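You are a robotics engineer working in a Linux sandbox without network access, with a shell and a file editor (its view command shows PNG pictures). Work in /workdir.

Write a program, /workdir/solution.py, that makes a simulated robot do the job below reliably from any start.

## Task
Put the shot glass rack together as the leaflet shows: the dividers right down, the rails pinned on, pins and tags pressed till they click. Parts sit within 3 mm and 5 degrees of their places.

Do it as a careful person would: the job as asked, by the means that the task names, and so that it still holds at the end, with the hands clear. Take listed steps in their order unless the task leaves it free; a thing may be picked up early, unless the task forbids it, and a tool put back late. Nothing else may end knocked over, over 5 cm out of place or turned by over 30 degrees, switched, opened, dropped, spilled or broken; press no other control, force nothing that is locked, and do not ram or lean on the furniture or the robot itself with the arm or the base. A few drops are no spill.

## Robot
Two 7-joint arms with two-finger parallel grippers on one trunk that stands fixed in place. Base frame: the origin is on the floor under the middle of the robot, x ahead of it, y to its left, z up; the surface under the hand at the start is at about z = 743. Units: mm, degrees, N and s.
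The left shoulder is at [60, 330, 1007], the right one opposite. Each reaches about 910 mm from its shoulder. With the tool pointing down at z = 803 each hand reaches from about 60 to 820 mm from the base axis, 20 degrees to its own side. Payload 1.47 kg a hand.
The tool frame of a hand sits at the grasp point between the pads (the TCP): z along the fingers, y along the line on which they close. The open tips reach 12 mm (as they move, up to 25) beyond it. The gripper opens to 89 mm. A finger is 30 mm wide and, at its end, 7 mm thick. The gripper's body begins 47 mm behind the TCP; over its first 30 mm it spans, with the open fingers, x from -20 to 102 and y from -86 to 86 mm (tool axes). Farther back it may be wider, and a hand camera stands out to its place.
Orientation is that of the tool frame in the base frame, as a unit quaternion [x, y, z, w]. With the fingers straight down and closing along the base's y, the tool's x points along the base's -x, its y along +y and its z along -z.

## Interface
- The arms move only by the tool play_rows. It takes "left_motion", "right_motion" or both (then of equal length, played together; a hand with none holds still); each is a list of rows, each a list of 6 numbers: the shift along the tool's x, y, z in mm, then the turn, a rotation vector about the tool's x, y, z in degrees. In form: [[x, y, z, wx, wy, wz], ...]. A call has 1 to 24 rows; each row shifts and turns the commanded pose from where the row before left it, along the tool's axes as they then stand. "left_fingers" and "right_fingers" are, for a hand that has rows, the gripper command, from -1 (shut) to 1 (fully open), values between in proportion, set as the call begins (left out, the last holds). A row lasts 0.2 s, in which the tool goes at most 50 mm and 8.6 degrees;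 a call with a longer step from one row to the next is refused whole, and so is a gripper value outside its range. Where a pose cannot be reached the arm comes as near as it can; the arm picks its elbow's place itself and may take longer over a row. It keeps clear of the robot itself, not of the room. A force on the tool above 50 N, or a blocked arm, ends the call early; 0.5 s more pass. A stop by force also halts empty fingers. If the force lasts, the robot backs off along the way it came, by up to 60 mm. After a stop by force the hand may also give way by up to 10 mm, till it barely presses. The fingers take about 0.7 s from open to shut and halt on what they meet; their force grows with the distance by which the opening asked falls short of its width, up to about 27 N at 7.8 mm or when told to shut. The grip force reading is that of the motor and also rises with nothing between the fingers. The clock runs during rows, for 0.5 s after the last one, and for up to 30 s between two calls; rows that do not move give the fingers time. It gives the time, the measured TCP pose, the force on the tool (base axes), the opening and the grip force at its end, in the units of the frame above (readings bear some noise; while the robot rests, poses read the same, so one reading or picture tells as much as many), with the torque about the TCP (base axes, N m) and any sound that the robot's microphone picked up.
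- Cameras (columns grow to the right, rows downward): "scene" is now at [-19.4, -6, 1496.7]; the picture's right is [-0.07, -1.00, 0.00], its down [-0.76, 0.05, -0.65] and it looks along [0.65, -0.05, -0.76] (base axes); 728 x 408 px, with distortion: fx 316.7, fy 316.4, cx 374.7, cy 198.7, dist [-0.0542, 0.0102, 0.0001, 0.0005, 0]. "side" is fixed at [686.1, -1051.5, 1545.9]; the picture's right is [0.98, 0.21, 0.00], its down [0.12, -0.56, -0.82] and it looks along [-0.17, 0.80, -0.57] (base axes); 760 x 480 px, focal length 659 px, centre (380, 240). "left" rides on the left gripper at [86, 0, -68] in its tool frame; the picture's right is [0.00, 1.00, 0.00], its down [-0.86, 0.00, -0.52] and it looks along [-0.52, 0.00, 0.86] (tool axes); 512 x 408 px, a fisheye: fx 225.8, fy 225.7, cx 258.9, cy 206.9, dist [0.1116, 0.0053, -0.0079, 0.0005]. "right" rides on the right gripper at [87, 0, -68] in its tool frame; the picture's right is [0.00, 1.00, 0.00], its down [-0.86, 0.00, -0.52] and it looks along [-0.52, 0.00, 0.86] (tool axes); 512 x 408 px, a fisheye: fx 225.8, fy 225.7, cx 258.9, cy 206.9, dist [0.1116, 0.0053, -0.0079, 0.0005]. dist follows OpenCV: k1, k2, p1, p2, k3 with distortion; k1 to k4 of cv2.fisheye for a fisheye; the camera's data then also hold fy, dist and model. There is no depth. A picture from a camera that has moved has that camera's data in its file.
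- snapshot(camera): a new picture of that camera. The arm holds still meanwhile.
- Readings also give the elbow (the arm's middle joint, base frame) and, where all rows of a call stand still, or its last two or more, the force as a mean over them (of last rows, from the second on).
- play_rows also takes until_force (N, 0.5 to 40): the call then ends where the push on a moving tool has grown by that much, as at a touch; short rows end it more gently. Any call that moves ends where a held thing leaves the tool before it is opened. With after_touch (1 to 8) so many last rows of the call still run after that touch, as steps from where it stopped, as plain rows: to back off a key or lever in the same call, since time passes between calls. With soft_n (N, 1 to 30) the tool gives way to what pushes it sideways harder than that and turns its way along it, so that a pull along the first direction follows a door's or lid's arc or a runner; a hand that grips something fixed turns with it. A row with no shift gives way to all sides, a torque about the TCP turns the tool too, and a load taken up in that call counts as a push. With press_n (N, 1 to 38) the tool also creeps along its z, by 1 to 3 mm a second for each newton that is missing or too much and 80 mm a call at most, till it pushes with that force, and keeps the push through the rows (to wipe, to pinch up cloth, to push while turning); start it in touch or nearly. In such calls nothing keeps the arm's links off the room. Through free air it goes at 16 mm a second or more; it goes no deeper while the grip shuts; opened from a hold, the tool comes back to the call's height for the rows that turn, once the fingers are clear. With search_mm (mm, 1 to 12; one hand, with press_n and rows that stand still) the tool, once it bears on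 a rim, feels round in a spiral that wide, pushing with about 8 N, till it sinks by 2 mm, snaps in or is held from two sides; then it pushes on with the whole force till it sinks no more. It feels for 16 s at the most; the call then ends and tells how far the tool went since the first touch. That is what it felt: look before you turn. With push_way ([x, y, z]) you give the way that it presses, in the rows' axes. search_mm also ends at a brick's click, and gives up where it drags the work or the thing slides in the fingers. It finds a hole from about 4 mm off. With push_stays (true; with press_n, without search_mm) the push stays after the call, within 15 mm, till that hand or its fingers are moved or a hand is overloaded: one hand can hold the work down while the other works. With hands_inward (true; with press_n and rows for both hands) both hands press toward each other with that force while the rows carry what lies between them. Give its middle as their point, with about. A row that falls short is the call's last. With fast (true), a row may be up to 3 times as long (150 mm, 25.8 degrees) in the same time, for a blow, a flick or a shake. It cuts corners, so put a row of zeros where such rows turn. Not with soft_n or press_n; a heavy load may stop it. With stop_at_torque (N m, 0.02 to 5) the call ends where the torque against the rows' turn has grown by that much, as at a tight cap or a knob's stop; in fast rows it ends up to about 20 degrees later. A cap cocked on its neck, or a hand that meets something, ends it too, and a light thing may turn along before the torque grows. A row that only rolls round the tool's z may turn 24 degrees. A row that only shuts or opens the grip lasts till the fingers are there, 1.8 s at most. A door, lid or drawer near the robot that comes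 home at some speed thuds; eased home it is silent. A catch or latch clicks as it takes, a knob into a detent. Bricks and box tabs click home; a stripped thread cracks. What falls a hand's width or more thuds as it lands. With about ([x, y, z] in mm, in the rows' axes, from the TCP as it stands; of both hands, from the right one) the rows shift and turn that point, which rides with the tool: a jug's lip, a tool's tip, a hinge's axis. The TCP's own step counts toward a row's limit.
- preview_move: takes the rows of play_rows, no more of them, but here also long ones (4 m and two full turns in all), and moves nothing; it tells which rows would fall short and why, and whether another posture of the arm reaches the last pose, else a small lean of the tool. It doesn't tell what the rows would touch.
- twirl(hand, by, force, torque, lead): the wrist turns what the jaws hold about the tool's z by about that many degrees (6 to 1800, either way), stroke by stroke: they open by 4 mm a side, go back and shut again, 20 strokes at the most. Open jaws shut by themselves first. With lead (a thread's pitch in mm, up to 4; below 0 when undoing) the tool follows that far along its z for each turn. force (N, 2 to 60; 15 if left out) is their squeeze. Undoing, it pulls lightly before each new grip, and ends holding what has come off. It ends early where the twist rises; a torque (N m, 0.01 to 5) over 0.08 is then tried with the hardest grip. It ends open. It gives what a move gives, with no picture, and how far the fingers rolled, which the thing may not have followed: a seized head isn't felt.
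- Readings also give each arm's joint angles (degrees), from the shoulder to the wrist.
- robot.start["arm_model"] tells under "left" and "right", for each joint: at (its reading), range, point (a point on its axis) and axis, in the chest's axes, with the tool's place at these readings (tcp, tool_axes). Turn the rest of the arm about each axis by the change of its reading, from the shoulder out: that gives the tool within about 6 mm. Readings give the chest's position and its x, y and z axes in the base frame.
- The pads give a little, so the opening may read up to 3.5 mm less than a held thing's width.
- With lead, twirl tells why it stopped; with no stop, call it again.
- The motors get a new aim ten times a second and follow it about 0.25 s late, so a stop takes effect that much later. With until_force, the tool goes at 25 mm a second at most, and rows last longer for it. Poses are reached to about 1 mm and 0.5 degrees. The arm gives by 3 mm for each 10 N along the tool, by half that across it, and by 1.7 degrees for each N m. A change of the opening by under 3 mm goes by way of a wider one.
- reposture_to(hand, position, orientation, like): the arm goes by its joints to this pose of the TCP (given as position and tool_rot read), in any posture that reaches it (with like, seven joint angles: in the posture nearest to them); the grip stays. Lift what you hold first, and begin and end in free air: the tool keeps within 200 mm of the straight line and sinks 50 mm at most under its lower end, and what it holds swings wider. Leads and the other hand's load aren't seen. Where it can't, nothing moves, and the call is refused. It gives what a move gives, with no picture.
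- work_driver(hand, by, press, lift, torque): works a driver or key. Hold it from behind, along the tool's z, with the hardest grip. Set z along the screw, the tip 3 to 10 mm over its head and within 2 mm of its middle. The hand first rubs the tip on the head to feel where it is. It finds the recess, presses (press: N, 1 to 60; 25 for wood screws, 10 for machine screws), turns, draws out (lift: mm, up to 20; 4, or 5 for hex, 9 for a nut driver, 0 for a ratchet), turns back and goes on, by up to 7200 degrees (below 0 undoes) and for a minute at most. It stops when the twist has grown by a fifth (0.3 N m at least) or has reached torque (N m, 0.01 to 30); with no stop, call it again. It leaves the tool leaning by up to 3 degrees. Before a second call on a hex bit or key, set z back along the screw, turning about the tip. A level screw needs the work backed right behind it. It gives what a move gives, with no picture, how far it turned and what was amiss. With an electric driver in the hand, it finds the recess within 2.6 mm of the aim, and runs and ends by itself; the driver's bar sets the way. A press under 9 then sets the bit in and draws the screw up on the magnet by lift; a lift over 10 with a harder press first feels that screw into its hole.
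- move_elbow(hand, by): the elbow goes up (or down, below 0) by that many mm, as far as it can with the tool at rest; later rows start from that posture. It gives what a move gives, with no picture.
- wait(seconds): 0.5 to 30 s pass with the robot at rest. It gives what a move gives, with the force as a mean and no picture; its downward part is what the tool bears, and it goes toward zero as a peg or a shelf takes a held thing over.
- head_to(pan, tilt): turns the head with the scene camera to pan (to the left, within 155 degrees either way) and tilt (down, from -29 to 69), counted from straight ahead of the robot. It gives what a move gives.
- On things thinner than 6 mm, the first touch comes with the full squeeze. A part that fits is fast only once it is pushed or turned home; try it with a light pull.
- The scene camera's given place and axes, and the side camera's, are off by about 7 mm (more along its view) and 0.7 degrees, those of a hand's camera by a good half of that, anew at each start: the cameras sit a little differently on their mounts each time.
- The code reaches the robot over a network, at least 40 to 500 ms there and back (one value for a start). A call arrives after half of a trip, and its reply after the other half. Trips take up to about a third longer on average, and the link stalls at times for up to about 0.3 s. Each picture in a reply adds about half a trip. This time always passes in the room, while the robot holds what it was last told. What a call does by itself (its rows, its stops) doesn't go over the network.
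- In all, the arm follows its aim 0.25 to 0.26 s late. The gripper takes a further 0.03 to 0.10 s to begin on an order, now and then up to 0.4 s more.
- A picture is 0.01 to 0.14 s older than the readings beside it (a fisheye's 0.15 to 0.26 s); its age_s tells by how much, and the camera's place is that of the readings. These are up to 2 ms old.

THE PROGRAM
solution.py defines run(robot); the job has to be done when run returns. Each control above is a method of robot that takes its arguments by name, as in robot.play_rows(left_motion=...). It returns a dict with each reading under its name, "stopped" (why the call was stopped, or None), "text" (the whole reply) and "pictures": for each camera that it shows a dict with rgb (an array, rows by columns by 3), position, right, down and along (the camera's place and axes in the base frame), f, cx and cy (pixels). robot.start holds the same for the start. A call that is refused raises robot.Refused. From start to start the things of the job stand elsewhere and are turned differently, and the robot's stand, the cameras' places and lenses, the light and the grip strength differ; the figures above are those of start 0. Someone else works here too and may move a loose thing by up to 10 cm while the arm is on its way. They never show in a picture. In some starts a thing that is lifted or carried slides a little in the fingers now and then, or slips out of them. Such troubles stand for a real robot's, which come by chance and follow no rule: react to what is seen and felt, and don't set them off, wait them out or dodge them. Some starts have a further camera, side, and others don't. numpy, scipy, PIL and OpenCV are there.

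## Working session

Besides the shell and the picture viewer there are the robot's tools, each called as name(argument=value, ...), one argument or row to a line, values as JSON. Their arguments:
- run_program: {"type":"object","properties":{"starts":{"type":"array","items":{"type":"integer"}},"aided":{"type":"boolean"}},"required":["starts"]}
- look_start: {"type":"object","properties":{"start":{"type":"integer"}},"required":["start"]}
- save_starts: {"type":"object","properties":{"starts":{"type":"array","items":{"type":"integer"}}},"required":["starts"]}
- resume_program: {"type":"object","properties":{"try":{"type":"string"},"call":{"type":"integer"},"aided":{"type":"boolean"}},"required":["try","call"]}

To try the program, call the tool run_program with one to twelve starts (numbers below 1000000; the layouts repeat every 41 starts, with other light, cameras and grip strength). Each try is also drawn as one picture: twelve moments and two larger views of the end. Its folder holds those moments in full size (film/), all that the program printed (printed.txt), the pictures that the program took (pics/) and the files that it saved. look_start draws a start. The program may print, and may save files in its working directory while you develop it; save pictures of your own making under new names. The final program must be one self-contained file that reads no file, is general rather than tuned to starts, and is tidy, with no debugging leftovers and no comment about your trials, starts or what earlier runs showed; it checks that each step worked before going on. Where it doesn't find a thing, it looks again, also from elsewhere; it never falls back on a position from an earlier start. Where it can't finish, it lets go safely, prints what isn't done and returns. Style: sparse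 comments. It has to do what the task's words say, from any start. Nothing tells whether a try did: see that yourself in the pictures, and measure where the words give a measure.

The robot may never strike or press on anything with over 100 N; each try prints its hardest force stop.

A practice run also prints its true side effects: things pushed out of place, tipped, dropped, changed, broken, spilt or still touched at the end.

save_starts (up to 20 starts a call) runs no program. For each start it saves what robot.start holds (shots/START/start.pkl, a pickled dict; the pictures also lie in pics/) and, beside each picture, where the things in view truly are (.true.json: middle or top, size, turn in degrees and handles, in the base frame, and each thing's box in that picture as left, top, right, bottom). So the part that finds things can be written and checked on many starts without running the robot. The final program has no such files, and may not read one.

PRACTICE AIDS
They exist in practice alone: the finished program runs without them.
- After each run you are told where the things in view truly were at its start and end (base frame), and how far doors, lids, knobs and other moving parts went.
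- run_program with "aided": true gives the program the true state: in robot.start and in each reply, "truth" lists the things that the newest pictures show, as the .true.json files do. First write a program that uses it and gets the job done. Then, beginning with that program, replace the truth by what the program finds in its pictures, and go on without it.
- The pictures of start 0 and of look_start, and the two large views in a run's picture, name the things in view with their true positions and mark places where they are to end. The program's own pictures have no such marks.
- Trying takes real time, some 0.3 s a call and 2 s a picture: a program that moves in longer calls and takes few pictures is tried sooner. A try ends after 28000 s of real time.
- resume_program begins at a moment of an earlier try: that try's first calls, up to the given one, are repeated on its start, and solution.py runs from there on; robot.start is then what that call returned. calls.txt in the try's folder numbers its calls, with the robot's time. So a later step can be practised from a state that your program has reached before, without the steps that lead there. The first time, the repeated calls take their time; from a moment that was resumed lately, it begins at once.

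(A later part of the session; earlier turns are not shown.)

```bash
cd /workdir; cat src/h_job.py
```

```text
class Job:
    def __init__(self, robot):
        self.arms = Arms(robot)
        self.bench = Bench(self.arms)
        self.holds = {}
        self.failed = []
        self.work_place = self.rack_home = self.amiss = None

    def travel(self, hand, options, gap=None, make_room=True):
        return self.arms.travel(hand, options, self.bench.obstacles(), gap, make_room)

    def meeting_places(self, hand, load, gap, room):
        for z in (865, 910):
            yield from meetings(hand, load, gap, room, vec(self.bench.mat.pose.p[0] - 90, 0, z), self.bench.obstacles())

    def choose(self, things, hands, further):
        """The best grasp of any of the things; further tells what a grasp will cost later on."""
        holds = [hold for thing in things for hold in holds_on(thing, hands, self.bench.ground)]
        for hold in holds:
            hold.cost += 10 * max(0, SURE - hold.thing.quality) + np.linalg.norm(hold.pose.p - shoulder(hold.hand)) / 200
            hold.cost += sum(hold.likeness(other) for other in self.failed)
        standing = {thing: self.bench.standing(thing) for thing in things}
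        best, least = None, np.inf
        for hold in sorted(holds, key=lambda hold: hold.cost):
            for addition in (lambda: open_for(hold, standing[hold.thing]), lambda: further(hold)):
                if hold.cost < least:
                    hold.cost += addition()
            if hold.cost < least:
                best, least = hold, hold.cost
        return best

    def pick(self, hold, sure):
        """Takes the thing up; gives False if it seems to have moved, unless its place is sure."""
        arms, bench, hand, thing = self.arms, self.bench, hold.hand, hold.thing
        self.failed.append(hold)
        self.travel(hand, [[hold.pose @ Pose(-BACK * Z), hold.pose]], hold.gap)
        before = thing.pose
        if not bench.recheck(thing, arms.look(hand)) and not sure:
            self.failed.pop()
            return False
        spin = turn(Z, turn_vector(thing.pose.R @ before.R.T)[2])
        goal = Pose(at_height(thing.pose.p, before.p[2]) + spin @ (hold.pose.p - before.p), spin @ hold.pose.R)
        arms.settle(hand, goal @ Pose((hold.aside, 0, -26)))
        deeper = 3.5 + tip_reach(hold.width) - tip_reach(hold.gap) if hold.touches else 0
        if arms.feel(hand, goal @ Pose((hold.aside, 0, -1 if hold.aside else -5)), 4, 2.5):
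            if hold.aside:
                arms.feel(hand, goal @ Pose(-Z), 3, 0.7)
            arms.feel(hand, goal @ Pose(deeper * Z), 4, 1.2)
        if arms.pose(hand).local(goal.p)[2] < 3.5 + deeper:
            arms.clasp(hand, hold.width)
        grasped = arms.pose(hand)
        if not arms.lifts(hand, hold.width):
            arms.grip(hand, hold.gap)
            arms.withdraw(hand)
            bench.seek(thing.shape, thing.pose.p)
            raise Setback(f"the grasp missed the {thing.shape.name}")
        self.failed.pop()
        bench.things = [other for other in bench.things if other is not thing]
        short = grasped.local(goal.p) * vec(1, 0, 1)
        arms.held[hand], self.holds[hand] = hold.load.moved(Pose(short)), hold
        arms.move(hand, grasped.shifted(32 * Z), 8)
        if thing is not bench.rack:
            arms.withdraw(hand, 35)
        return True

    def shove(self, thing, hands):
        """Pushes a part out of a tight spot; tells whether there was a way to."""
        arms, bench = self.arms, self.bench
        plans = list(shoves(thing, hands, bench.standing(thing), bench.ground)) if thing.shape in (RAIL, PIN, TAG) else []
        for _, hand, first, last in sorted(plans, key=lambda plan: plan[0])[:3]:
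            with contextlib.suppress(NoWay):
                self.travel(hand, [[first.shifted(BACK * Z), first, last]], 0)
                arms.grip(hand, 0)
                arms.settle(hand, first.shifted(28 * Z))
                if arms.feel(hand, first, 4, 2.5):
                    arms.feel(hand, last, 10, 2.5)
                arms.withdraw(hand)
                return True
        return False

    def fetch(self, shape, hands, further, things=None):
        """Picks up one of these things, or else any of this shape; gives the hand that has it."""
        doubted = []
        for _ in range(5):
            if not self.bench.loose(shape):
                self.bench.hunt(shape)
            choice = [thing for thing in things or () if thing in self.bench.things] or self.bench.loose(shape)
            hold = self.choose(choice, hands, further)
            thing = hold.thing if hold else min(choice, key=lambda thing: thing.quality)
            sure = any(np.linalg.norm(thing.pose.p - place) < 3 for place in doubted)
            doubted.append(thing.pose.p)
            hemmed_in = not hold or hold.cost > HOPELESS
            if not (hemmed_in and (not sure or self.shove(thing, hands))) and hold and self.pick(hold, sure):
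                return hold.hand
            self.bench.seek(shape, thing.pose.p)
        raise Setback(f"the {shape.name} cannot be grasped where it was seen")

    def put_down(self, hand, tools):
        """Lowers the load till it rests, at the first of these tool poses that is in reach."""
        arms = self.arms
        tool = tools[self.travel(hand, [[tool.shifted(35 * Z), tool] for tool in tools])]
        if arms.feel(hand, tool.shifted(8 * Z), 4, 4):
            arms.feel(hand, tool.shifted(-14 * Z), 4, 1.5)
        thing = arms.held[hand].moved(arms.pose(hand))
        arms.let_go(hand)
        arms.withdraw(hand, 70)
        return thing

    def lay_aside(self, hand):
        bench, load, options = self.bench, self.arms.held[hand], []
        boxes = bench.standing() + (Thing(RACK, self.work_place).boxes() if self.work_place else [])
        points = np.r_[skin_of(load.boxes(), 15), skin_of(finger_boxes(40), 25)]
        for x, y, yaw in itertools.product(range(-270, 60, 30), range(-330, 331, 30), (0, 90)):
            R = turn(Z, yaw * SIDE[hand]) @ self.holds[hand].pose.R
            tool = Pose(bench.mat.pose((x, y, 0)) - R @ load.pose.p, R)
            corners = tool(load.pose(load.shape.corners))
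            tool = tool.shifted((bench.ground(corners) - corners[:, 2]).max() * Z)
            on_edge = abs(x + MAT_X) < np.ptp(corners[:, 0]) / 2 + 30
            cost = strain(hand, tool) + np.hypot(x + 70, y - 40 * SIDE[hand]) / 100 + 3 * on_edge
            if np.isfinite(cost) and corners[:, 0].min() > 300:
                options.append((cost + (50 - min(clearance(tool(points), boxes), 50)) / 3, tool))
        thing = self.put_down(hand, [tool for _, tool in sorted(options, key=lambda option: option[0])[:4]])
        bench.seek(thing.shape, thing.pose.p)

    def move_rack(self, place):
        arms, rack = self.arms, self.bench.rack

        def set_down(load):
            turned = 180 * (place.R[:, 0] @ rack.pose.R[:, 0] < 0)
            return place @ Pose(R=turn(Z, turned)) @ load.pose.inverse()

        def further(hold):
            return strain(hold.hand, set_down(hold.load)) + 5 * (hold.pose.R[2, 2] > -0.99)

        hand = arms.holder(RACK) or self.fetch(RACK, [hand for hand in HANDS if not arms.held[hand]], further)
        pose = self.put_down(hand, [set_down(arms.held[hand])]).pose
        rack.pose = flat(at_height(pose.p, place.p[2]), pose.yaw)

    def carry_rack(self):
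        """Stands the rack in front of the mat, its long walls across."""
        arms, bench, rack = self.arms, self.bench, self.bench.rack
        if bench.rack_is_propped():
            print("Something lies under the rack.")
            self.move_rack(self.rack_home)
            bench.survey_parts()

        def in_the_way(place):
            room = [Box(place, (RACK_L + 35, RACK_W + 15, 200))]
            return [thing for thing in bench.things if clearance(skin_of(thing.boxes(), 10), room) < 0]

        places = [flat((bench.mat.pose.p[0] - MAT_X - RACK_W - 12, y, BENCH_Z), 90) for y in (0, 25, -25, 50, -50)]
        self.work_place = min(places, key=lambda place: len(in_the_way(place)))
        for thing in in_the_way(self.work_place):
            self.lay_aside(self.fetch(thing.shape, HANDS, lambda hold: MOVE - hold.use, [thing]))
        for thing in bench.loose(LONG):
            leans_on_rack = clearance(skin_of(thing.boxes(), 10), rack.boxes()) < 6
            if leans_on_rack and not arms.loads() and len(self.failed) < 3:
                arms.park(self.fetch(LONG, ["left"], lambda hold: 0, [thing]), bench.obstacles())
        self.move_rack(self.work_place)
        bench.check_rack()

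    def rack_is_ready(self):
        bench = self.bench
        return self.work_place and np.linalg.norm(bench.rack.pose.p - self.work_place.p) < 30 and not bench.rack_is_propped()

    def measure_load(self, hand, views):
        arms, load = self.arms, self.arms.held[hand]
        tool = arms.pose(hand)
        spread = {PIN: (2, 0.6, 1.5, 5, 5, 1), TAG: (2, 0.6, 1.5, 1, 3, 1)}.get(load.shape, (6, 0.8, 2, 1.5, 2, 0.8))
        hiding = self.bench.standing() + [JAW_SHADOW.moved(tool)] * (7 < arms.gap(hand) < 12)
        slid = [tool.shifted(by * (tool @ load.pose).R[:, 0]) for by in (0, -8, 8)[:1 if load.shape in (PIN, TAG) else 3]]
        start = max(slid, key=lambda pose: fit(views, load.moved(pose), hiding, spread).quality - 0.02 * (pose is not slid[0]))
        found = refit(views, load.moved(start), hiding, spread, start @ Pose(18 * Z), SURE)
        if found.quality < (0.3 if load.shape is LONG else 0.5):
            raise Setback(f"the {load.shape.name} in the {hand} hand is not clear")
        arms.held[hand] = found.moved(tool.inverse())

    def pass_on(self, giver):
        arms, taker = self.arms, OTHER[giver]
        plans = list(itertools.islice(self.meeting_places(giver, arms.held[giver], arms.gap(giver), -1), 40))
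        for _, pose, width, grasp in plans[::4] + plans[:1]:
            with contextlib.suppress(NoWay):
                self.travel(giver, [[pose]])
                self.travel(taker, [[pose @ grasp @ Pose(-BACK * Z), pose @ grasp]], width + 14, make_room=False)
                break
        else:
            raise Setback("the hands find no place to meet")
        grasp = arms.held[giver].pose.inverse() @ grasp
        self.measure_load(giver, [arms.look(hand) for hand in HANDS])
        goal = arms.pose(giver) @ arms.held[giver].pose @ grasp
        arms.settle(taker, goal @ Pose(-22 * Z))
        if arms.feel(taker, goal, 4, 2.5):
            arms.settle(taker, goal)
            arms.grip(taker, 0)
        if not arms.has(taker, width):
            arms.grip(taker, width + 14)
            arms.withdraw(taker)
            raise Setback("the hand-over missed")
        arms.held[taker] = Thing(arms.held[giver].shape, grasp.inverse())
        self.holds[taker] = Hold(taker, None, arms.held[taker], FIT, width, Pose(R=down(60 * SIDE[taker])), 0)
        arms.let_go(giver)
        arms.withdraw(giver, 80)
        self.measure_load(taker, [arms.look(hand) for hand in HANDS])
        return taker

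    def watch(self, hand, points):
        """Brings the other hand's camera to bear on the points; gives both cameras' views."""
        arms, other = self.arms, OTHER[hand]
        hiding = self.bench.standing() + [box.moved(arms.pose(hand)) for box in finger_boxes(arms.gap(hand)) + HAND_BODY]
        points_of_hand = skin_of(arms.body(other, 89), 25)
        poses = (pose for pose in vantages(other, arms.pose(other), points, hiding, arms.pose(hand))
                 if clearance(pose(points_of_hand), hiding + boxes_of(arms.loads())) > 30)
        poses = list(itertools.islice(poses, 14))
        if not (poses and arms.near(other, poses[0], 1, 1) and arms.gap(other) > 80):
            with contextlib.suppress(NoWay):
                self.travel(other, [[pose] for pose in poses], 89, make_room=False)
        return [arms.look(hand), arms.look(other)]

    def skirt_rack(self, hand, goal):
        """Takes a small part round the rack's corner rather than over its cells, where no finger could fetch it."""
        rack, start = self.bench.rack.pose, self.arms.pose(hand)
        if (np.abs(rack.local(np.linspace(start.p, goal.p, 20)))[:, :2] < (POST_X - 10, POST_Y)).all(1).any():
            end, side = np.sign(rack.local(goal.p)[0]), np.sign(rack.R[0, 1])
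            with contextlib.suppress(NoWay):
                self.travel(hand, [[Pose(at_height(rack((end * (RACK_L + 45), side * (RACK_W + 45), 0)), goal.p[2]), goal.R)]])

    def insert(self, hand, slot):
        arms, bench = self.arms, self.bench

        def seat(same):
            return bench.placed(slot).pose @ same @ arms.held[hand].pose.inverse()

        ways = [same for _, same in seats(hand, arms.held[hand], bench.placed(slot).pose, arms.gap(hand) + 14, bench.standing())]
        if slot.latches and ways:
            self.skirt_rack(hand, seat(ways[0]).shifted((slot.depth + 30) * Z))
        same = ways[self.travel(hand, [[seat(same).shifted((slot.depth + 24) * Z), seat(same)] for same in ways[:4]])]
        for _ in range(2):
            expected = seat(same)
            part = arms.held[hand].moved(arms.pose(hand))
            views = self.watch(hand, np.r_[part.pose(slot.shape.clues[0][1][::5]), bench.placed(slot).pose([(0, 0, 30)])])
            bench.locate_rack(views)
            self.measure_load(hand, views)
            if divider_reversed(views, arms.held[hand].moved(arms.pose(hand)), bench.standing()):
                arms.held[hand], self.holds[hand].use = arms.held[hand].upended(), PASS
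                raise Setback(f"the {slot.shape.name} is upside down")
            if np.linalg.norm(expected.offset_to(seat(same))) < 6:
                break
            arms.settle(hand, seat(same).shifted((slot.depth + 16) * Z), 2.5)
        latched = arms.latched
        self.push_in(hand, slot, seat(same), self.rail_offset(slot, views) if slot.shape is PIN else np.zeros(3))
        arms.let_go(hand)
        arms.withdraw(hand)
        if slot.latches and arms.latched <= latched:
            self.press(hand, slot)
        self.confirm(slot, [arms.look(hand), arms.look(OTHER[hand])], arms.latched > latched)

    def push_in(self, hand, slot, goal, aside):
        """Lowers the load to the tool pose goal, entering aside of it; lifts it out again if it sticks."""
        arms, latched = self.arms, self.arms.latched

        def to_go():
            return arms.pose(hand).p[2] - goal.p[2]

        arms.settle(hand, goal.shifted(aside + (slot.depth + 4) * Z), 0.8)
        if slot.depth:
            arms.feel(hand, goal.shifted(aside + (slot.depth - 9) * Z), 6, 1.5)
            if abs(to_go() - slot.depth) < 3 and slot.shape is not PIN:
                arms.grope(hand, 9)
        if 9 < to_go() < slot.depth - 3:
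            if np.linalg.norm(aside) > 0.8:
                arms.move(hand, goal.shifted(to_go() * Z), 1)
            arms.feel(hand, goal.shifted(6 * Z), 8, 3 if slot.depth > 30 else 1.5)
        if to_go() < slot.stroke:
            arms.feel(hand, goal.shifted(-(3 + 0.3 * slot.force) * Z), slot.force, 1)
        # A part that has begun to latch would lift the rack; it is left in and pressed home.
        if arms.latched <= latched and to_go() > (slot.stroke - 1 if slot.latches else 3.5):
            arms.move(hand, arms.pose(hand).shifted((slot.depth + 20 - to_go()) * Z), 6)
            raise Setback(f"the {slot.shape.name} did not go in")

    def rail_offset(self, slot, views):
        """How far the rail's hole lies beside the post's."""
        rail, *pins = (other for other in self.bench.slots if other.pose.p[1] == slot.pose.p[1])
        found, _ = self.bench.misplacement(rail, views)
        offset = at_height(found.pose((slot.pose.p[0], 0, 0)) - self.bench.placed(slot).pose.p, 0)
        far = np.linalg.norm(offset) > 15
        if (far or found.quality < FAINT) and not any(pin.done for pin in pins):
            rail.done = False
            self.arms.dropped.append(found)
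        if far or found.quality < 0.5:
            raise Setback("the rail is not in its place")
        return offset

    def press(self, hand, slot):
        """Presses a part home with shut fingers."""
        arms = self.arms
        top = self.bench.placed(slot).pose(slot.shape.corners[:, 2].max() * Z)
        yaw = lean_and_yaw(arms.pose(hand).R)[1]
        tools = [Pose(top + tip_reach(0) * Z, down(yaw + by)) for by in (0, 60, -60, 120, -120)]
        tool = tools[self.travel(hand, [[tool.shifted(35 * Z), tool] for tool in tools], 0)]
        arms.grip(hand, 0)
        arms.settle(hand, tool.shifted(18 * Z))
        arms.feel(hand, tool.shifted(-(2 + 0.5 * slot.force) * Z), 1.6 * slot.force, 1)
        arms.withdraw(hand)

    def confirm(self, slot, views, clicked):
        bench = self.bench
        slot.done = True
        with contextlib.suppress(RackMoved):
            bench.locate_rack(views)
        found, sits = bench.misplacement(slot, views)
        slot.done = clicked if slot.latches else sits
        if not slot.done:
            (bench.things if found.quality > CLEAR else self.arms.dropped).append(found)
            raise Setback(f"the {slot.shape.name} does not sit right")

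    def look_over(self):
        """Presses down what was amiss at the last look, and checks the whole rack."""
        bench = self.bench
        for slot in self.amiss or ():
            self.press("left" if bench.placed(slot).pose.p[1] > 0 else "right", slot)
        views = bench.look_round(bench.rack.pose.p, 250)
        bench.locate_rack(views)
        undone = self.arms.latched < sum(slot.latches for slot in bench.slots)
        # The short dividers hide the long ones, and can only be down if those are.
        self.amiss = [slot for slot in bench.slots if slot.shape is not LONG
                      and ((undone and slot.latches) or not bench.misplacement(slot, views)[1])]

    def cost_to_fit(self, hold, slot):
        """What is still to do after this grasp; one that leads nowhere serves to move the part."""
        bench, ways = self.bench, []
        if hold.use == FIT:
            ways = seats(hold.hand, hold.load, bench.placed(slot).pose, hold.width + 14, bench.standing(hold.thing))
        if hold.use == PASS:
            ways = list(itertools.islice(self.meeting_places(hold.hand, hold.load, hold.width, 1), 1))
        if ways:
            return ways[0][0] / 2
        cost, hold.use = MOVE - hold.use, MOVE
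        return cost

    def fill(self):
        """Goes one step toward filling the first empty slot."""
        arms, slot = self.arms, next(slot for slot in self.bench.slots if not slot.done)
        for hand in HANDS:
            if arms.held[hand] and arms.held[hand].shape is not slot.shape:
                self.lay_aside(hand)
        hand = arms.holder(slot.shape)
        strays = [thing for thing in self.bench.loose(slot.shape) if np.linalg.norm(thing.pose.p - self.bench.rack.pose.p) < 165]
        hand = hand or self.fetch(slot.shape, HANDS, lambda hold: self.cost_to_fit(hold, slot), strays)
        if self.holds[hand].use == MOVE:
            self.lay_aside(hand)
            return
        if self.holds[hand].use == PASS:
            hand = self.pass_on(hand)
        self.insert(hand, slot)

    def attempt(self, step, done, tries):
        """Repeats a step till done() holds; a load that fails twice running is laid down and taken anew."""
        arms, failures = self.arms, 0
        for _ in range(tries):
            if done():
                return
            try:
                if failures >= 2:
                    failures = 0
                    for hand in HANDS:
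                        if arms.held[hand] and arms.held[hand].shape is not RACK:
                            self.lay_aside(hand)
                try:
                    self.bench.seek_dropped()
                    step()
                except RackMoved:
                    self.bench.seek_rack(self.bench.rack.pose.p)
            except (Setback, arms.robot.Refused) as trouble:
                print(f"Trying again: {trouble}.")
                failures = failures + 1 if arms.loads() else 0
        if not done():
            raise Unfinished("a step keeps failing")

    def work(self):
        bench = self.bench
        self.attempt(bench.survey_rack, lambda: bench.mat is not None, 4)
        bench.survey_parts()
        self.rack_home = bench.rack.pose
        self.attempt(self.carry_rack, self.rack_is_ready, 9)
        for count in range(1, len(bench.slots) + 1):
            self.attempt(self.fill, lambda: all(slot.done for slot in bench.slots[:count]), 12)
        self.attempt(self.look_over, lambda: self.amiss == [], 5)

    def finish(self):
        for hand in HANDS:
            with contextlib.suppress(Setback, self.arms.robot.Refused):
                if self.arms.held[hand]:
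                    self.lay_aside(hand)
            with contextlib.suppress(Setback, self.arms.robot.Refused):
                self.arms.park(hand, self.bench.obstacles())


def run(robot):
    job = Job(robot)
    try:
        job.work()
        print("The rack is together.")
    except Unfinished as trouble:
        left = collections.Counter(slot.shape.name for slot in job.amiss or job.bench.slots if job.amiss or not slot.done)
        names = ", ".join(f"{count} x {name}" for name, count in left.items())
        print(f"Not finished: {trouble}. Not done: {names or 'the last check'}.")
    job.finish()
```

```bash
cd /workdir; cat src/g_bench.py
```

```text
class Slot:
    """A place in the rack. Its part goes in by depth; for the last stroke of that it may be pushed with force."""

    def __init__(self, shape, place, yaw, depth, stroke, force):
        self.shape, self.pose = shape, flat(place, yaw)
        self.depth, self.stroke, self.force = depth, stroke, force
        self.latches, self.done = shape in (PIN, TAG), False


def slots():
    """In the leaflet's order."""
    corners = list(itertools.product((-POST_Y, POST_Y), (-POST_X, POST_X)))
    return ([Slot(LONG, (0, y, FLOOR + PLATE_H), 0, 55, 48, 10) for y in (-30, 30)]
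            + [Slot(SHORT, (x, 0, FLOOR + PLATE_H), 90, 55, 48, 10) for x in (0, -60, 60)]
            + [Slot(RAIL, (0, y, RACK_H + RAIL_H), 0, 0, 7, 3) for y in (-POST_Y, POST_Y)]
            + [Slot(PIN, (x, y, RACK_H + 2 * RAIL_H - 6.5), 0, 25, 11.5, 18) for y, x in corners]
            + [Slot(TAG, (x, 0, RACK_H - 2), 90, 14.5, 11, 6) for x in (WALL / 2 - RACK_L, RACK_L - WALL / 2)])


# Where each kind of part is sought first, from the mat's middle, and how far round that.
AREAS = {LONG: ((0, 200), (160, 170)), SHORT: ((0, 250), (160, 170)), RAIL: ((0, -190), (200, 160)),
         PIN: ((-80, -270), (300, 240)), TAG: ((130, -300), (230, 180))}
RESTING, ASKEW = (4, 4, 0.7, 1, 1, 6), (4, 4, 5, 5, 4, 3)


class Bench:
    """What lies where, kept up to date with the hands' cameras."""

    def __init__(self, arms):
        self.arms, self.slots = arms, slots()
        self.mat = self.rack = None
        self.things, self.doubtful = [], []
        self.lost_at = {}

    def loose(self, shape):
        return [thing for thing in self.things + [self.rack] if thing.shape is shape]

    def placed(self, slot):
        return Thing(slot.shape, self.rack.pose @ slot.pose)

    def fitted(self):
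        return [self.placed(slot) for slot in self.slots if slot.done]

    def standing(self, without=None):
        """Boxes of all that stands above the bench and the mat."""
        things = self.things + [self.rack] * (not self.arms.holder(RACK))
        things = [thing for thing in things if thing is not without] + self.fitted()
        return [box for box in self.mat.boxes() if box.corners()[:, 2].max() > MAT_Z + 2] + boxes_of(things)

    def obstacles(self):
        if self.mat is None:
            return [Box.span((200, 1000), (-900, 900), (600, 815)), Box(Pose((887, 20, 871), turn(Y, 36)), (4, 900, 166))]
        return self.standing() + [BENCH.moved(Pose((0, 0, MAT_Z - BENCH_Z)))]

    def ground(self, points):
        x, y, _ = self.mat.pose.local(points).T
        return np.where((np.abs(x) < MAT_X + 1.5) & ((np.abs(y) < MAT_Y + 1.5) | (y < -382)), MAT_Z, BENCH_Z)

    def look_from(self, hand, poses):
        self.arms.travel(hand, [[pose] for pose in poses], self.obstacles(), None if self.arms.held[hand] else 89)
        return self.arms.look(hand)

    def look_at(self, hand, target, yaw, distance):
        poses = [outlook(hand, target, yaw * SIDE[hand] + by, distance + more) for by, more in ((0, 0), (25, 30), (-25, 30))]
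        return self.look_from(hand, poses)

    def look_round(self, place, distance=220):
        free = [hand for hand in HANDS if not self.arms.held[hand]] or HANDS
        hand = min(free, key=lambda hand: np.linalg.norm(place - shoulder(hand)))
        views = []
        for yaw in (160, 75, -10):
            with contextlib.suppress(Setback):
                views.append(self.look_at(hand, at_height(place, MAT_Z + 15), yaw, distance))
        if len(views) < 2:
            raise Setback("no good view of the bench")
        return views

    def survey_rack(self):
        """Finds the rack and the mat, and checks the cameras on the rack's mesh."""
        overview = [self.look_from(hand, [Pose(vec(400, y * SIDE[hand], 1010), down()) for y in (210, 260)]) for hand in HANDS]
        centre, views, rack = meshes(overview, vec(630, 30, 0), (200, 250)), [], None
        for hand in HANDS:
            self.arms.park(OTHER[hand], self.obstacles())
            for yaw, distance, aside in ((0, 215, 45), (90, 190, -45), (170, 215, -50), (235, 205, 45)):
                target = at_height(centre, MAT_Z + 32) + aside * level(SIDE[hand] * (yaw + 90))
                views.append(self.look_at(hand, target, yaw, distance))
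                if rack is None:
                    centre = meshes(views[-1:], centre, (130, 130))
                    found = search(views[-1:], RACK, centre, (50, 50), floors=(MAT_Z - 4, MAT_Z, MAT_Z + 4))
                    if found and found[0].quality > 0.7:
                        rack, centre = found[0], found[0].pose.p
        if rack is None:
            raise Setback("the rack is not in sight")
        self.rack = Thing(RACK, calibrate(views, rack.pose))
        found = search(overview, MAT, at_height(self.rack.pose.p, 0), (130, 130), self.rack.boxes())
        if not found or found[0].quality < FAINT:
            raise Setback("the mat is not in sight")
        self.mat = found[0]

    def survey_parts(self):
        stations = {"right": ((130, -300, 170), (130, -300, 20), (0, -270, 90), (-130, -300, 170), (-130, -260, 10),
                              (-250, -150, 80)),
                    "left": ((0, 280, 220), (0, 190, 165), (0, 200, 90), (0, 210, 15), (0, 280, -35))}
        for hand, shapes in (("right", (RAIL, PIN, TAG)), ("left", (LONG, SHORT))):
            views = []
            for x, y, yaw in stations[hand]:
                with contextlib.suppress(Setback):
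                    views.append(self.look_at(hand, self.mat.pose((x, y, 15)), yaw, 240))
            if hand == "right":
                self.mat = fit(views, self.mat, self.rack.boxes())
            for shape in shapes:
                centre, half = AREAS[shape]
                self.take_stock(views, shape, self.mat.pose((*centre, 0)), half)

    def take_stock(self, views, shape, centre, half, least=FAINT, ledges=()):
        """Renews what is known of this kind of part within half of centre; it may also lie on ledges of these heights."""
        self.things = [thing for thing in self.things
                       if thing.shape is not shape or (np.abs(thing.pose.p - centre)[:2] > half).any()]
        known = [thing for thing in self.things + self.fitted() + self.arms.loads() if thing.shape is shape]
        wanted = sum(slot.shape is shape for slot in self.slots) - len(known)
        floors = (BENCH_Z + 1.5, MAT_Z + 2) if shape in (PIN, TAG) else (MAT_Z - 1,)
        hiding = self.standing() + boxes_of(self.arms.loads())
        for thing in search(views, shape, centre, half, hiding, floors + ledges, wanted, known) if wanted > 0 and views else ():
            if shape not in (PIN, TAG) and 0.2 < thing.quality < CLEAR:
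                thing = refit(best_views(views, thing.pose.p, hiding) or views, thing, hiding, ASKEW, thing.pose)
            if thing.quality > FAINT and apart(thing, known):
                (self.things if thing.quality > least else self.doubtful).append(thing)
                known.append(thing)

    def seek(self, shape, place):
        if shape is RACK:
            return self.seek_rack(place)
        views = self.look_round(place, 220 if shape in (PIN, TAG) else 250)
        ledges = (MAT_Z + COMB_H,) * (shape in (LONG, SHORT, RAIL))
        if np.linalg.norm((place - self.rack.pose.p)[:2]) < 220:
            ledges += (BENCH_Z + RACK_H, BENCH_Z + RACK_H + 2 * RAIL_H)
        self.take_stock(views, shape, place, (140, 140), CLEAR, ledges)

    def seek_dropped(self):
        while self.arms.dropped:
            thing = self.arms.dropped.pop()
            self.lost_at[thing.shape] = thing.pose.p
            self.seek(thing.shape, thing.pose.p)

    def hunt(self, shape):
        """Looks all over the bench for a missing part, beginning where one was lost or where such parts lie."""
        first = self.lost_at.pop(shape, self.mat.pose((*AREAS[shape][0], 0)))
        grid = self.mat.pose([(x, y, 0) for x in (-260, -60, 130) for y in (-380, -140, 100, 340)])
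        self.doubtful = []
        for place in [first] + sorted(grid, key=lambda place: np.linalg.norm(place - first)):
            with contextlib.suppress(Setback):
                self.seek(shape, place)
            if self.loose(shape):
                return
        if not self.doubtful:
            raise Unfinished(f"no {shape.name} is to be found")
        self.things.append(max(self.doubtful, key=lambda thing: thing.quality))

    def as_built(self):
        """The rack's shape with the parts that are in it."""
        shape = copy.copy(RACK)
        shape.yaws = np.arange(-180, 180, 1.5)
        for part in (Thing(slot.shape, slot.pose) for slot in self.slots if slot.done):
            shape.boxes = shape.boxes + part.boxes()
            if part.shape in (LONG, SHORT):
                marks = part.shape.marks @ part.pose.R.T
                marks[:, 0] += part.pose.p
                shape.marks = np.concatenate([shape.marks, marks])
            if part.shape is RAIL:
                box = part.boxes()[0]
                shape.marks = shape.marks[box.distance(shape.marks[:, 0]) > 3]
                shape.clues = [(mask, points[box.distance(points) > 1], weight) for mask, points, weight in shape.clues]
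            if part.shape in (LONG, SHORT, RAIL):
                line = part.pose(np.outer(np.linspace(-1, 1, 15), part.shape.boxes[0].half[0] * X))
                shape.clues = shape.clues + [(part.shape.colour, line * (1, 1, 0) + (RACK_H - 2) * Z, 0.15)]
        return shape

    def locate_rack(self, views):
        pose = self.rack.pose
        pose = flat(at_height(pose.p, self.ground(pose(RACK.corners)).mean()), pose.yaw)
        rack = refit(views, Thing(self.as_built(), pose), boxes_of(self.arms.loads()), (3, 3, 0.3, 0.1, 0.1, 2), pose)
        if rack.quality < 0.5:
            raise RackMoved("the rack is not where it was")
        self.rack.pose = rack.pose

    def seek_rack(self, first):
        found = []
        for place in (first, vec(self.mat.pose.p[0] - 190, 0, MAT_Z), self.mat.pose(-60 * X)):
            found += search(self.look_round(place, 250), self.as_built(), place, (130, 130), floors=(BENCH_Z, MAT_Z))
            if found and found[-1].quality > CLEAR:
                break
        best = max(found, key=lambda thing: thing.quality, default=None)
        if best is None or best.quality < 0.5:
            raise Setback("the rack is not in sight")
        self.rack.pose = best.pose @ Pose(R=turn(Z, 180 * (best.pose.R[:, 0] @ self.rack.pose.R[:, 0] < 0)))

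    def check_rack(self):
        """Measures the empty rack with no faith in its lying flat."""
        views = self.look_round(self.rack.pose.p, 250)
        found = refit(views, self.rack, (), (3, 3, 4, 2.5, 2.5, 2), self.rack.pose)
        if found.quality < 0.5:
            raise RackMoved("the rack is not where it was put")
        self.rack.pose = found.pose

    def rack_is_propped(self):
        feet = self.rack.pose(RACK.corners * (1, 1, 0))
        return (feet[:, 2] - self.ground(feet)).max() > 5

    def recheck(self, thing, view):
        """Tells whether a lying thing is still about where it was seen, and if so corrects its pose."""
        found = refit([view], thing, self.standing(thing) + boxes_of(self.arms.loads()), RESTING, Pose(thing.pose.p))
        moved = np.linalg.norm(found.pose(thing.shape.corners) - thing.pose(thing.shape.corners), axis=1).max()
        if found.quality < min(CLEAR, thing.quality - 0.08) or moved > 5:
            return False
        thing.pose, thing.quality = found.pose, found.quality
        return True

    def misplacement(self, slot, views):
        """The part at a slot as the views show it, and whether it sits in its place."""
        others = [self.placed(other) for other in self.slots if other.done and other is not slot]
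        place = self.placed(slot)
        spread = (0.2, 0.5, 2, 0.5, 1, 0.3) if slot.shape in (LONG, SHORT) else (2, 2, 2, 1.5, 1.5, 1.5)
        found = refit(views, place, boxes_of(others + [self.rack]), spread, place.pose)
        limits = (3.5, 3.5, 3, 8, 8, 20) if slot.latches else (3.5, 3.5, 2.5, 3, 2, 2)
        return found, found.quality > (0.3 if slot.shape is LONG else FAINT) and (np.abs(place.pose.offset_to(found.pose)) < limits).all()
```

```bash
cd /workdir; cat tools/d2.sh; cat tools/drop.py; cat tools/hooks.py; cat runs/017_start39/printed.txt | tail -30; wc -l runs/017_start39/calls.txt; cat runs/017_start33/printed.txt | tail -30
```

```text
#!/bin/bash
# d2.sh run fromcall tocall width
awk -v a=$2 -v b=$3 '{ if (match($0,/#[0-9]+/)) n=substr($0,RSTART+1,RLENGTH-1)+0; if (n>=a && n<=b) print }' /workdir/runs/$1/debug.txt | grep -v "park\|\. preview\| watch " | sed 's/stopped in row.*snap/SNAP/; s/stopped in row[^:]*: the force on the tool changed.*//; s/ p[0-9]* [0-9]*s\]/]/; s/  */ /g' | cut -c1-${4:-150}

# ---- drop test: lets parts fall on the way ----
def _drops(kinds, last):
    import random
    old_pick, old_play, old_work = Job.pick, Arms.play, Job.work
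    state = dict(count=None, dropped=set(), rng=None)
    def pick(self, hold, sure):
        if state['rng'] is None: state['rng'] = random.Random(int(1000 * self.bench.rack.pose.yaw) + int(self.bench.mat.pose.p[1] * 100))
        k = next(i for i, s in enumerate(self.bench.slots) if not s.done)
        state['count'] = None
        if hold.thing.shape in kinds and k not in state['dropped'] and state['rng'].random() < 0.5:
            state['count'] = state['rng'].choice([2, 4, 5, 7, 9, 11, 13, 15, 17, 19, 21, 23]); state['dropped'].add(k); state['hand'] = hold.hand
        return old_pick(self, hold, sure)
    def play(self, hand, rows, gap=None, **o):
        if state['count'] is not None and self.held[hand] and not o:
            moving = [i for i, r in enumerate(rows) if np.linalg.norm(r[:3]) > 5]
            if len(moving) > state['count']:
                cut = moving[state['count']] + 1; state['count'] = None
                old_play(self, hand, rows[:cut], gap)
                DBG('DROP', self.held[hand].shape.name, self.pose(hand).p)
                old_play(self, hand, STILL * 4, self.gap(hand) + 8)
                old_play(self, hand, STILL * 6, 0)
                return old_play(self, hand, rows[cut:] + STILL, gap)
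            state['count'] -= len(moving)
        return old_play(self, hand, rows, gap, **o)
    def work(self):
        bench = self.bench
        self.attempt(bench.survey_rack, lambda: bench.mat is not None, 4)
        bench.survey_parts()
        self.rack_home = bench.rack.pose
        self.attempt(self.carry_rack, self.rack_is_ready, 9)
        for count in range(1, last + 1):
            self.attempt(self.fill, lambda: all(slot.done for slot in bench.slots[:count]), 12)
    Job.pick, Arms.play, Job.work = pick, play, work
_drops((LONG, SHORT, RAIL, PIN, TAG), 13)

# ---- development hooks ----
def _P(P): return (P.p, P.R)
def _true(th):
    T = globals().get('_truth') or []
    n = {'rack': 'shot glass rack', 'rail': 'top rail', 'pin': 'push pin', 'tag': 'rack tag'}.get(th.shape.name, th.shape.name)
    c = [t for t in T if t['name'] == n]
    if not c: return ''
    p = th.pose.p + (30 * Z if n == 'shot glass rack' else 0)
    t = min(c, key=lambda t: np.linalg.norm(p - t['centre']))
    return '| err %s y%d t%d' % (np.round(p - t['centre']), t['yaw'], t['tilt'])
def _th(t): return '%s q%.2f %s %s' % (t.shape.name, t.quality, fmt(t.pose), _true(t))
def _install():
    import inspect
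    G = globals(); out = open('fits.pkl', 'wb')
    def after(cls, name, f):
        old = getattr(cls, name)
        def new(self, *a, **k):
            r = old(self, *a, **k); f(self, r, *a, **k); return r
        setattr(cls, name, new)
    def before(cls, name, f):
        old = getattr(cls, name)
        def new(self, *a, **k):
            f(self, *a, **k); return old(self, *a, **k)
        setattr(cls, name, new)
    def look(self, hand):
        r = self.robot.snapshot(camera=hand); v = self.view_of(hand, r['pictures'][hand]); v.n = LOG.n; v.hand = hand
        G['_truth'] = (r.get('truth') or []); return v
    Arms.look = look
    def pack(views): return [(v.n, v.hand, _P(v.camera.mount), v.camera.cast, [(_P(b.pose), b.half) for b in v.grippers]) for v in views]
    old_refit, old_search, old_cal = refit, search, calibrate
    def _refit(views, thing, boxes, spread, axes, *more):
        t = _time.process_time(); r = old_refit(views, thing, boxes, spread, axes, *more)
        _pickle.dump(dict(kind='refit', n=LOG.n, views=pack(views), shape=thing.shape.name, marks=thing.shape.marks, sboxes=[(_P(b.pose), b.half) for b in thing.shape.boxes], clues=thing.shape.clues if thing.shape.name == 'rack' else None, pose=_P(thing.pose), boxes=[(_P(b.pose), b.half) for b in boxes], spread=spread, axes=axes.R, pivot=axes.p, result=[(_P(r.pose), r.quality)]), out); out.flush()
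        d = axes.offset_to(r.pose @ thing.pose.inverse() @ axes)
        DBG('   ', inspect.stack()[1].function, _th(r), 'moved', d, '%.0fs' % (_time.process_time() - t)); return r
    def _search(views, shape, centre, half, boxes=(), floors=(MAT_Z,), count=1, known=()):
        t = _time.process_time(); r = old_search(views, shape, centre, half, boxes, floors, count, known)
        _pickle.dump(dict(kind='search', marks=shape.marks, sboxes=[(_P(b.pose), b.half) for b in shape.boxes], clues=shape.clues if shape.name == 'rack' else None, yaws=shape.yaws, n=LOG.n, views=pack(views), shape=shape.name, centre=centre, half=half, boxes=[(_P(b.pose), b.half) for b in boxes], floors=floors, count=count, known=[_P(k.pose) for k in known], result=[(_P(x.pose), x.quality) for x in r]), out); out.flush()
        DBG('  search', shape.name, count, '%.0fs' % (_time.process_time() - t))
        for x in r: DBG('     ', _th(x))
        return r
    def _cal(views, rack):
        r = old_cal(views, rack); DBG('calibrated', fmt(r), [Pose().offset_to(c.mount) for c in {v.camera: 0 for v in views}]); return r
    G.update(refit=_refit, search=_search, calibrate=_cal, print=lambda *a, **k: (DBG('PRINT', *a), _print(*a, **k)))
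    after(Job, 'shove', lambda s, r, t, h: DBG(' shoved', r))
    after(Job, 'choose', lambda s, h, *a: DBG(' choose NONE') if not h else DBG(' choose', h.thing.shape.name, h.thing.pose.p, h.hand, {FIT: 'FIT', PASS: 'PASS', MOVE: 'MOVE'}[h.use], 'w', h.width, 'gap', h.gap, 'aside', h.aside, 'lean %.0f yaw %.0f cost %.1f' % (angle(h.pose.R[:, 2], -Z), lean_and_yaw(h.pose.R)[1], h.cost)))
    before(Job, 'fill', lambda s: DBG('FILL', *next((i, x.shape.name) for i, x in enumerate(s.bench.slots) if not x.done)))
    before(Job, 'look_over', lambda s: DBG('LOOK OVER', s.amiss))
    before(Arms, 'grope', lambda s, h, f: DBG(' grope'))
    before(Job, 'pass_on', lambda s, h: DBG(' pass_on', h))
    before(Job, 'lay_aside', lambda s, h: DBG(' lay_aside', h))
    before(Job, 'press', lambda s, h, slot: DBG(' press', h))
    after(Job, "pick", lambda s, r, h, sure: DBG(' picked', r, 'gap', s.arms.gap(h.hand)))
    after(Job, 'watch', lambda s, r, h, p: DBG('  watch', {k: (s.arms.pose(k).p.round(), round(lean_and_yaw(s.arms.pose(k).R)[1])) for k in HANDS}))
    before(Arms, 'park', lambda s, h, o: DBG('  park', h))
    def felt(s, r, h, goal, force, step): DBG('    feel', h, r, 'rest', goal.p - s.pose(h).p, 'F', s.force(h) if hasattr(s, 'force') else s.reading[h + '_ft_force'])
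    after(Arms, 'feel', felt)
_hooks = [_install]
Trying again: the short divider slipped from the left hand.
Trying again: the rail slipped from the right hand.
Trying again: the tag slipped from the right hand.
Trying again: the grasp missed the tag.
Not finished: no tag is to be found. Not done: 1 x tag.
END calls 890 pics 195 clock 1711 real 2341 cpu 156
890 runs/017_start39/calls.txt
Trying again: the long divider slipped from the left hand.
Trying again: the long divider cannot be grasped where it was seen.
Trying again: the long divider cannot be grasped where it was seen.
Trying again: the long divider cannot be grasped where it was seen.
Trying again: the long divider cannot be grasped where it was seen.
Trying again: the long divider cannot be grasped where it was seen.
Trying again: the long divider cannot be grasped where it was seen.
Trying again: the long divider cannot be grasped where it was seen.
Trying again: the long divider cannot be grasped where it was seen.
Trying again: the long divider cannot be grasped where it was seen.
Trying again: the long divider cannot be grasped where it was seen.
Trying again: the long divider cannot be grasped where it was seen.
Trying again: the long divider cannot be grasped where it was seen.
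Not finished: a step keeps failing. Not done: 1 x long divider, 3 x short divider, 2 x rail, 4 x pin, 2 x tag.
END calls 745 pics 228 clock 3242 real 5778 cpu 2699
```

```bash
cd /workdir; grep -n "DROP\|FILL\|PRINT" runs/017_start39/debug.txt | tail -12 | cut -c1-150; echo; grep -n "DROP" runs/017_start33/debug.txt | cut -c1-150
```

```text
187:[#401 p77 763s] FILL 8 pin
209:[#446 p86 844s] FILL 9 pin
232:[#497 p95 943s] FILL 10 pin
254:[#548 p104 1045s] FILL 11 tag
268:[#573 p109 1095s] FILL 12 tag
275:[#591 p110 1131s] DROP tag [358.5 116.7 881.7]
276:[#593 p110 1136s] PRINT Trying again: the tag slipped from the right hand.
280:[#604 p113 1154s] FILL 12 tag
304:[#751 p156 1433s] PRINT Trying again: the grasp missed the tag.
305:[#751 p156 1433s] FILL 12 tag
321:[#885 p195 1697s] PRINT Not finished: no tag is to be found. Not done: 1 x tag.
324:[#890 p195 1711s] PRINT END calls 890 pics 195 clock 1711 real 2341 cpu 156

46:[#117 p26 225s] DROP long divider [606.5  69.8 880.3]
```

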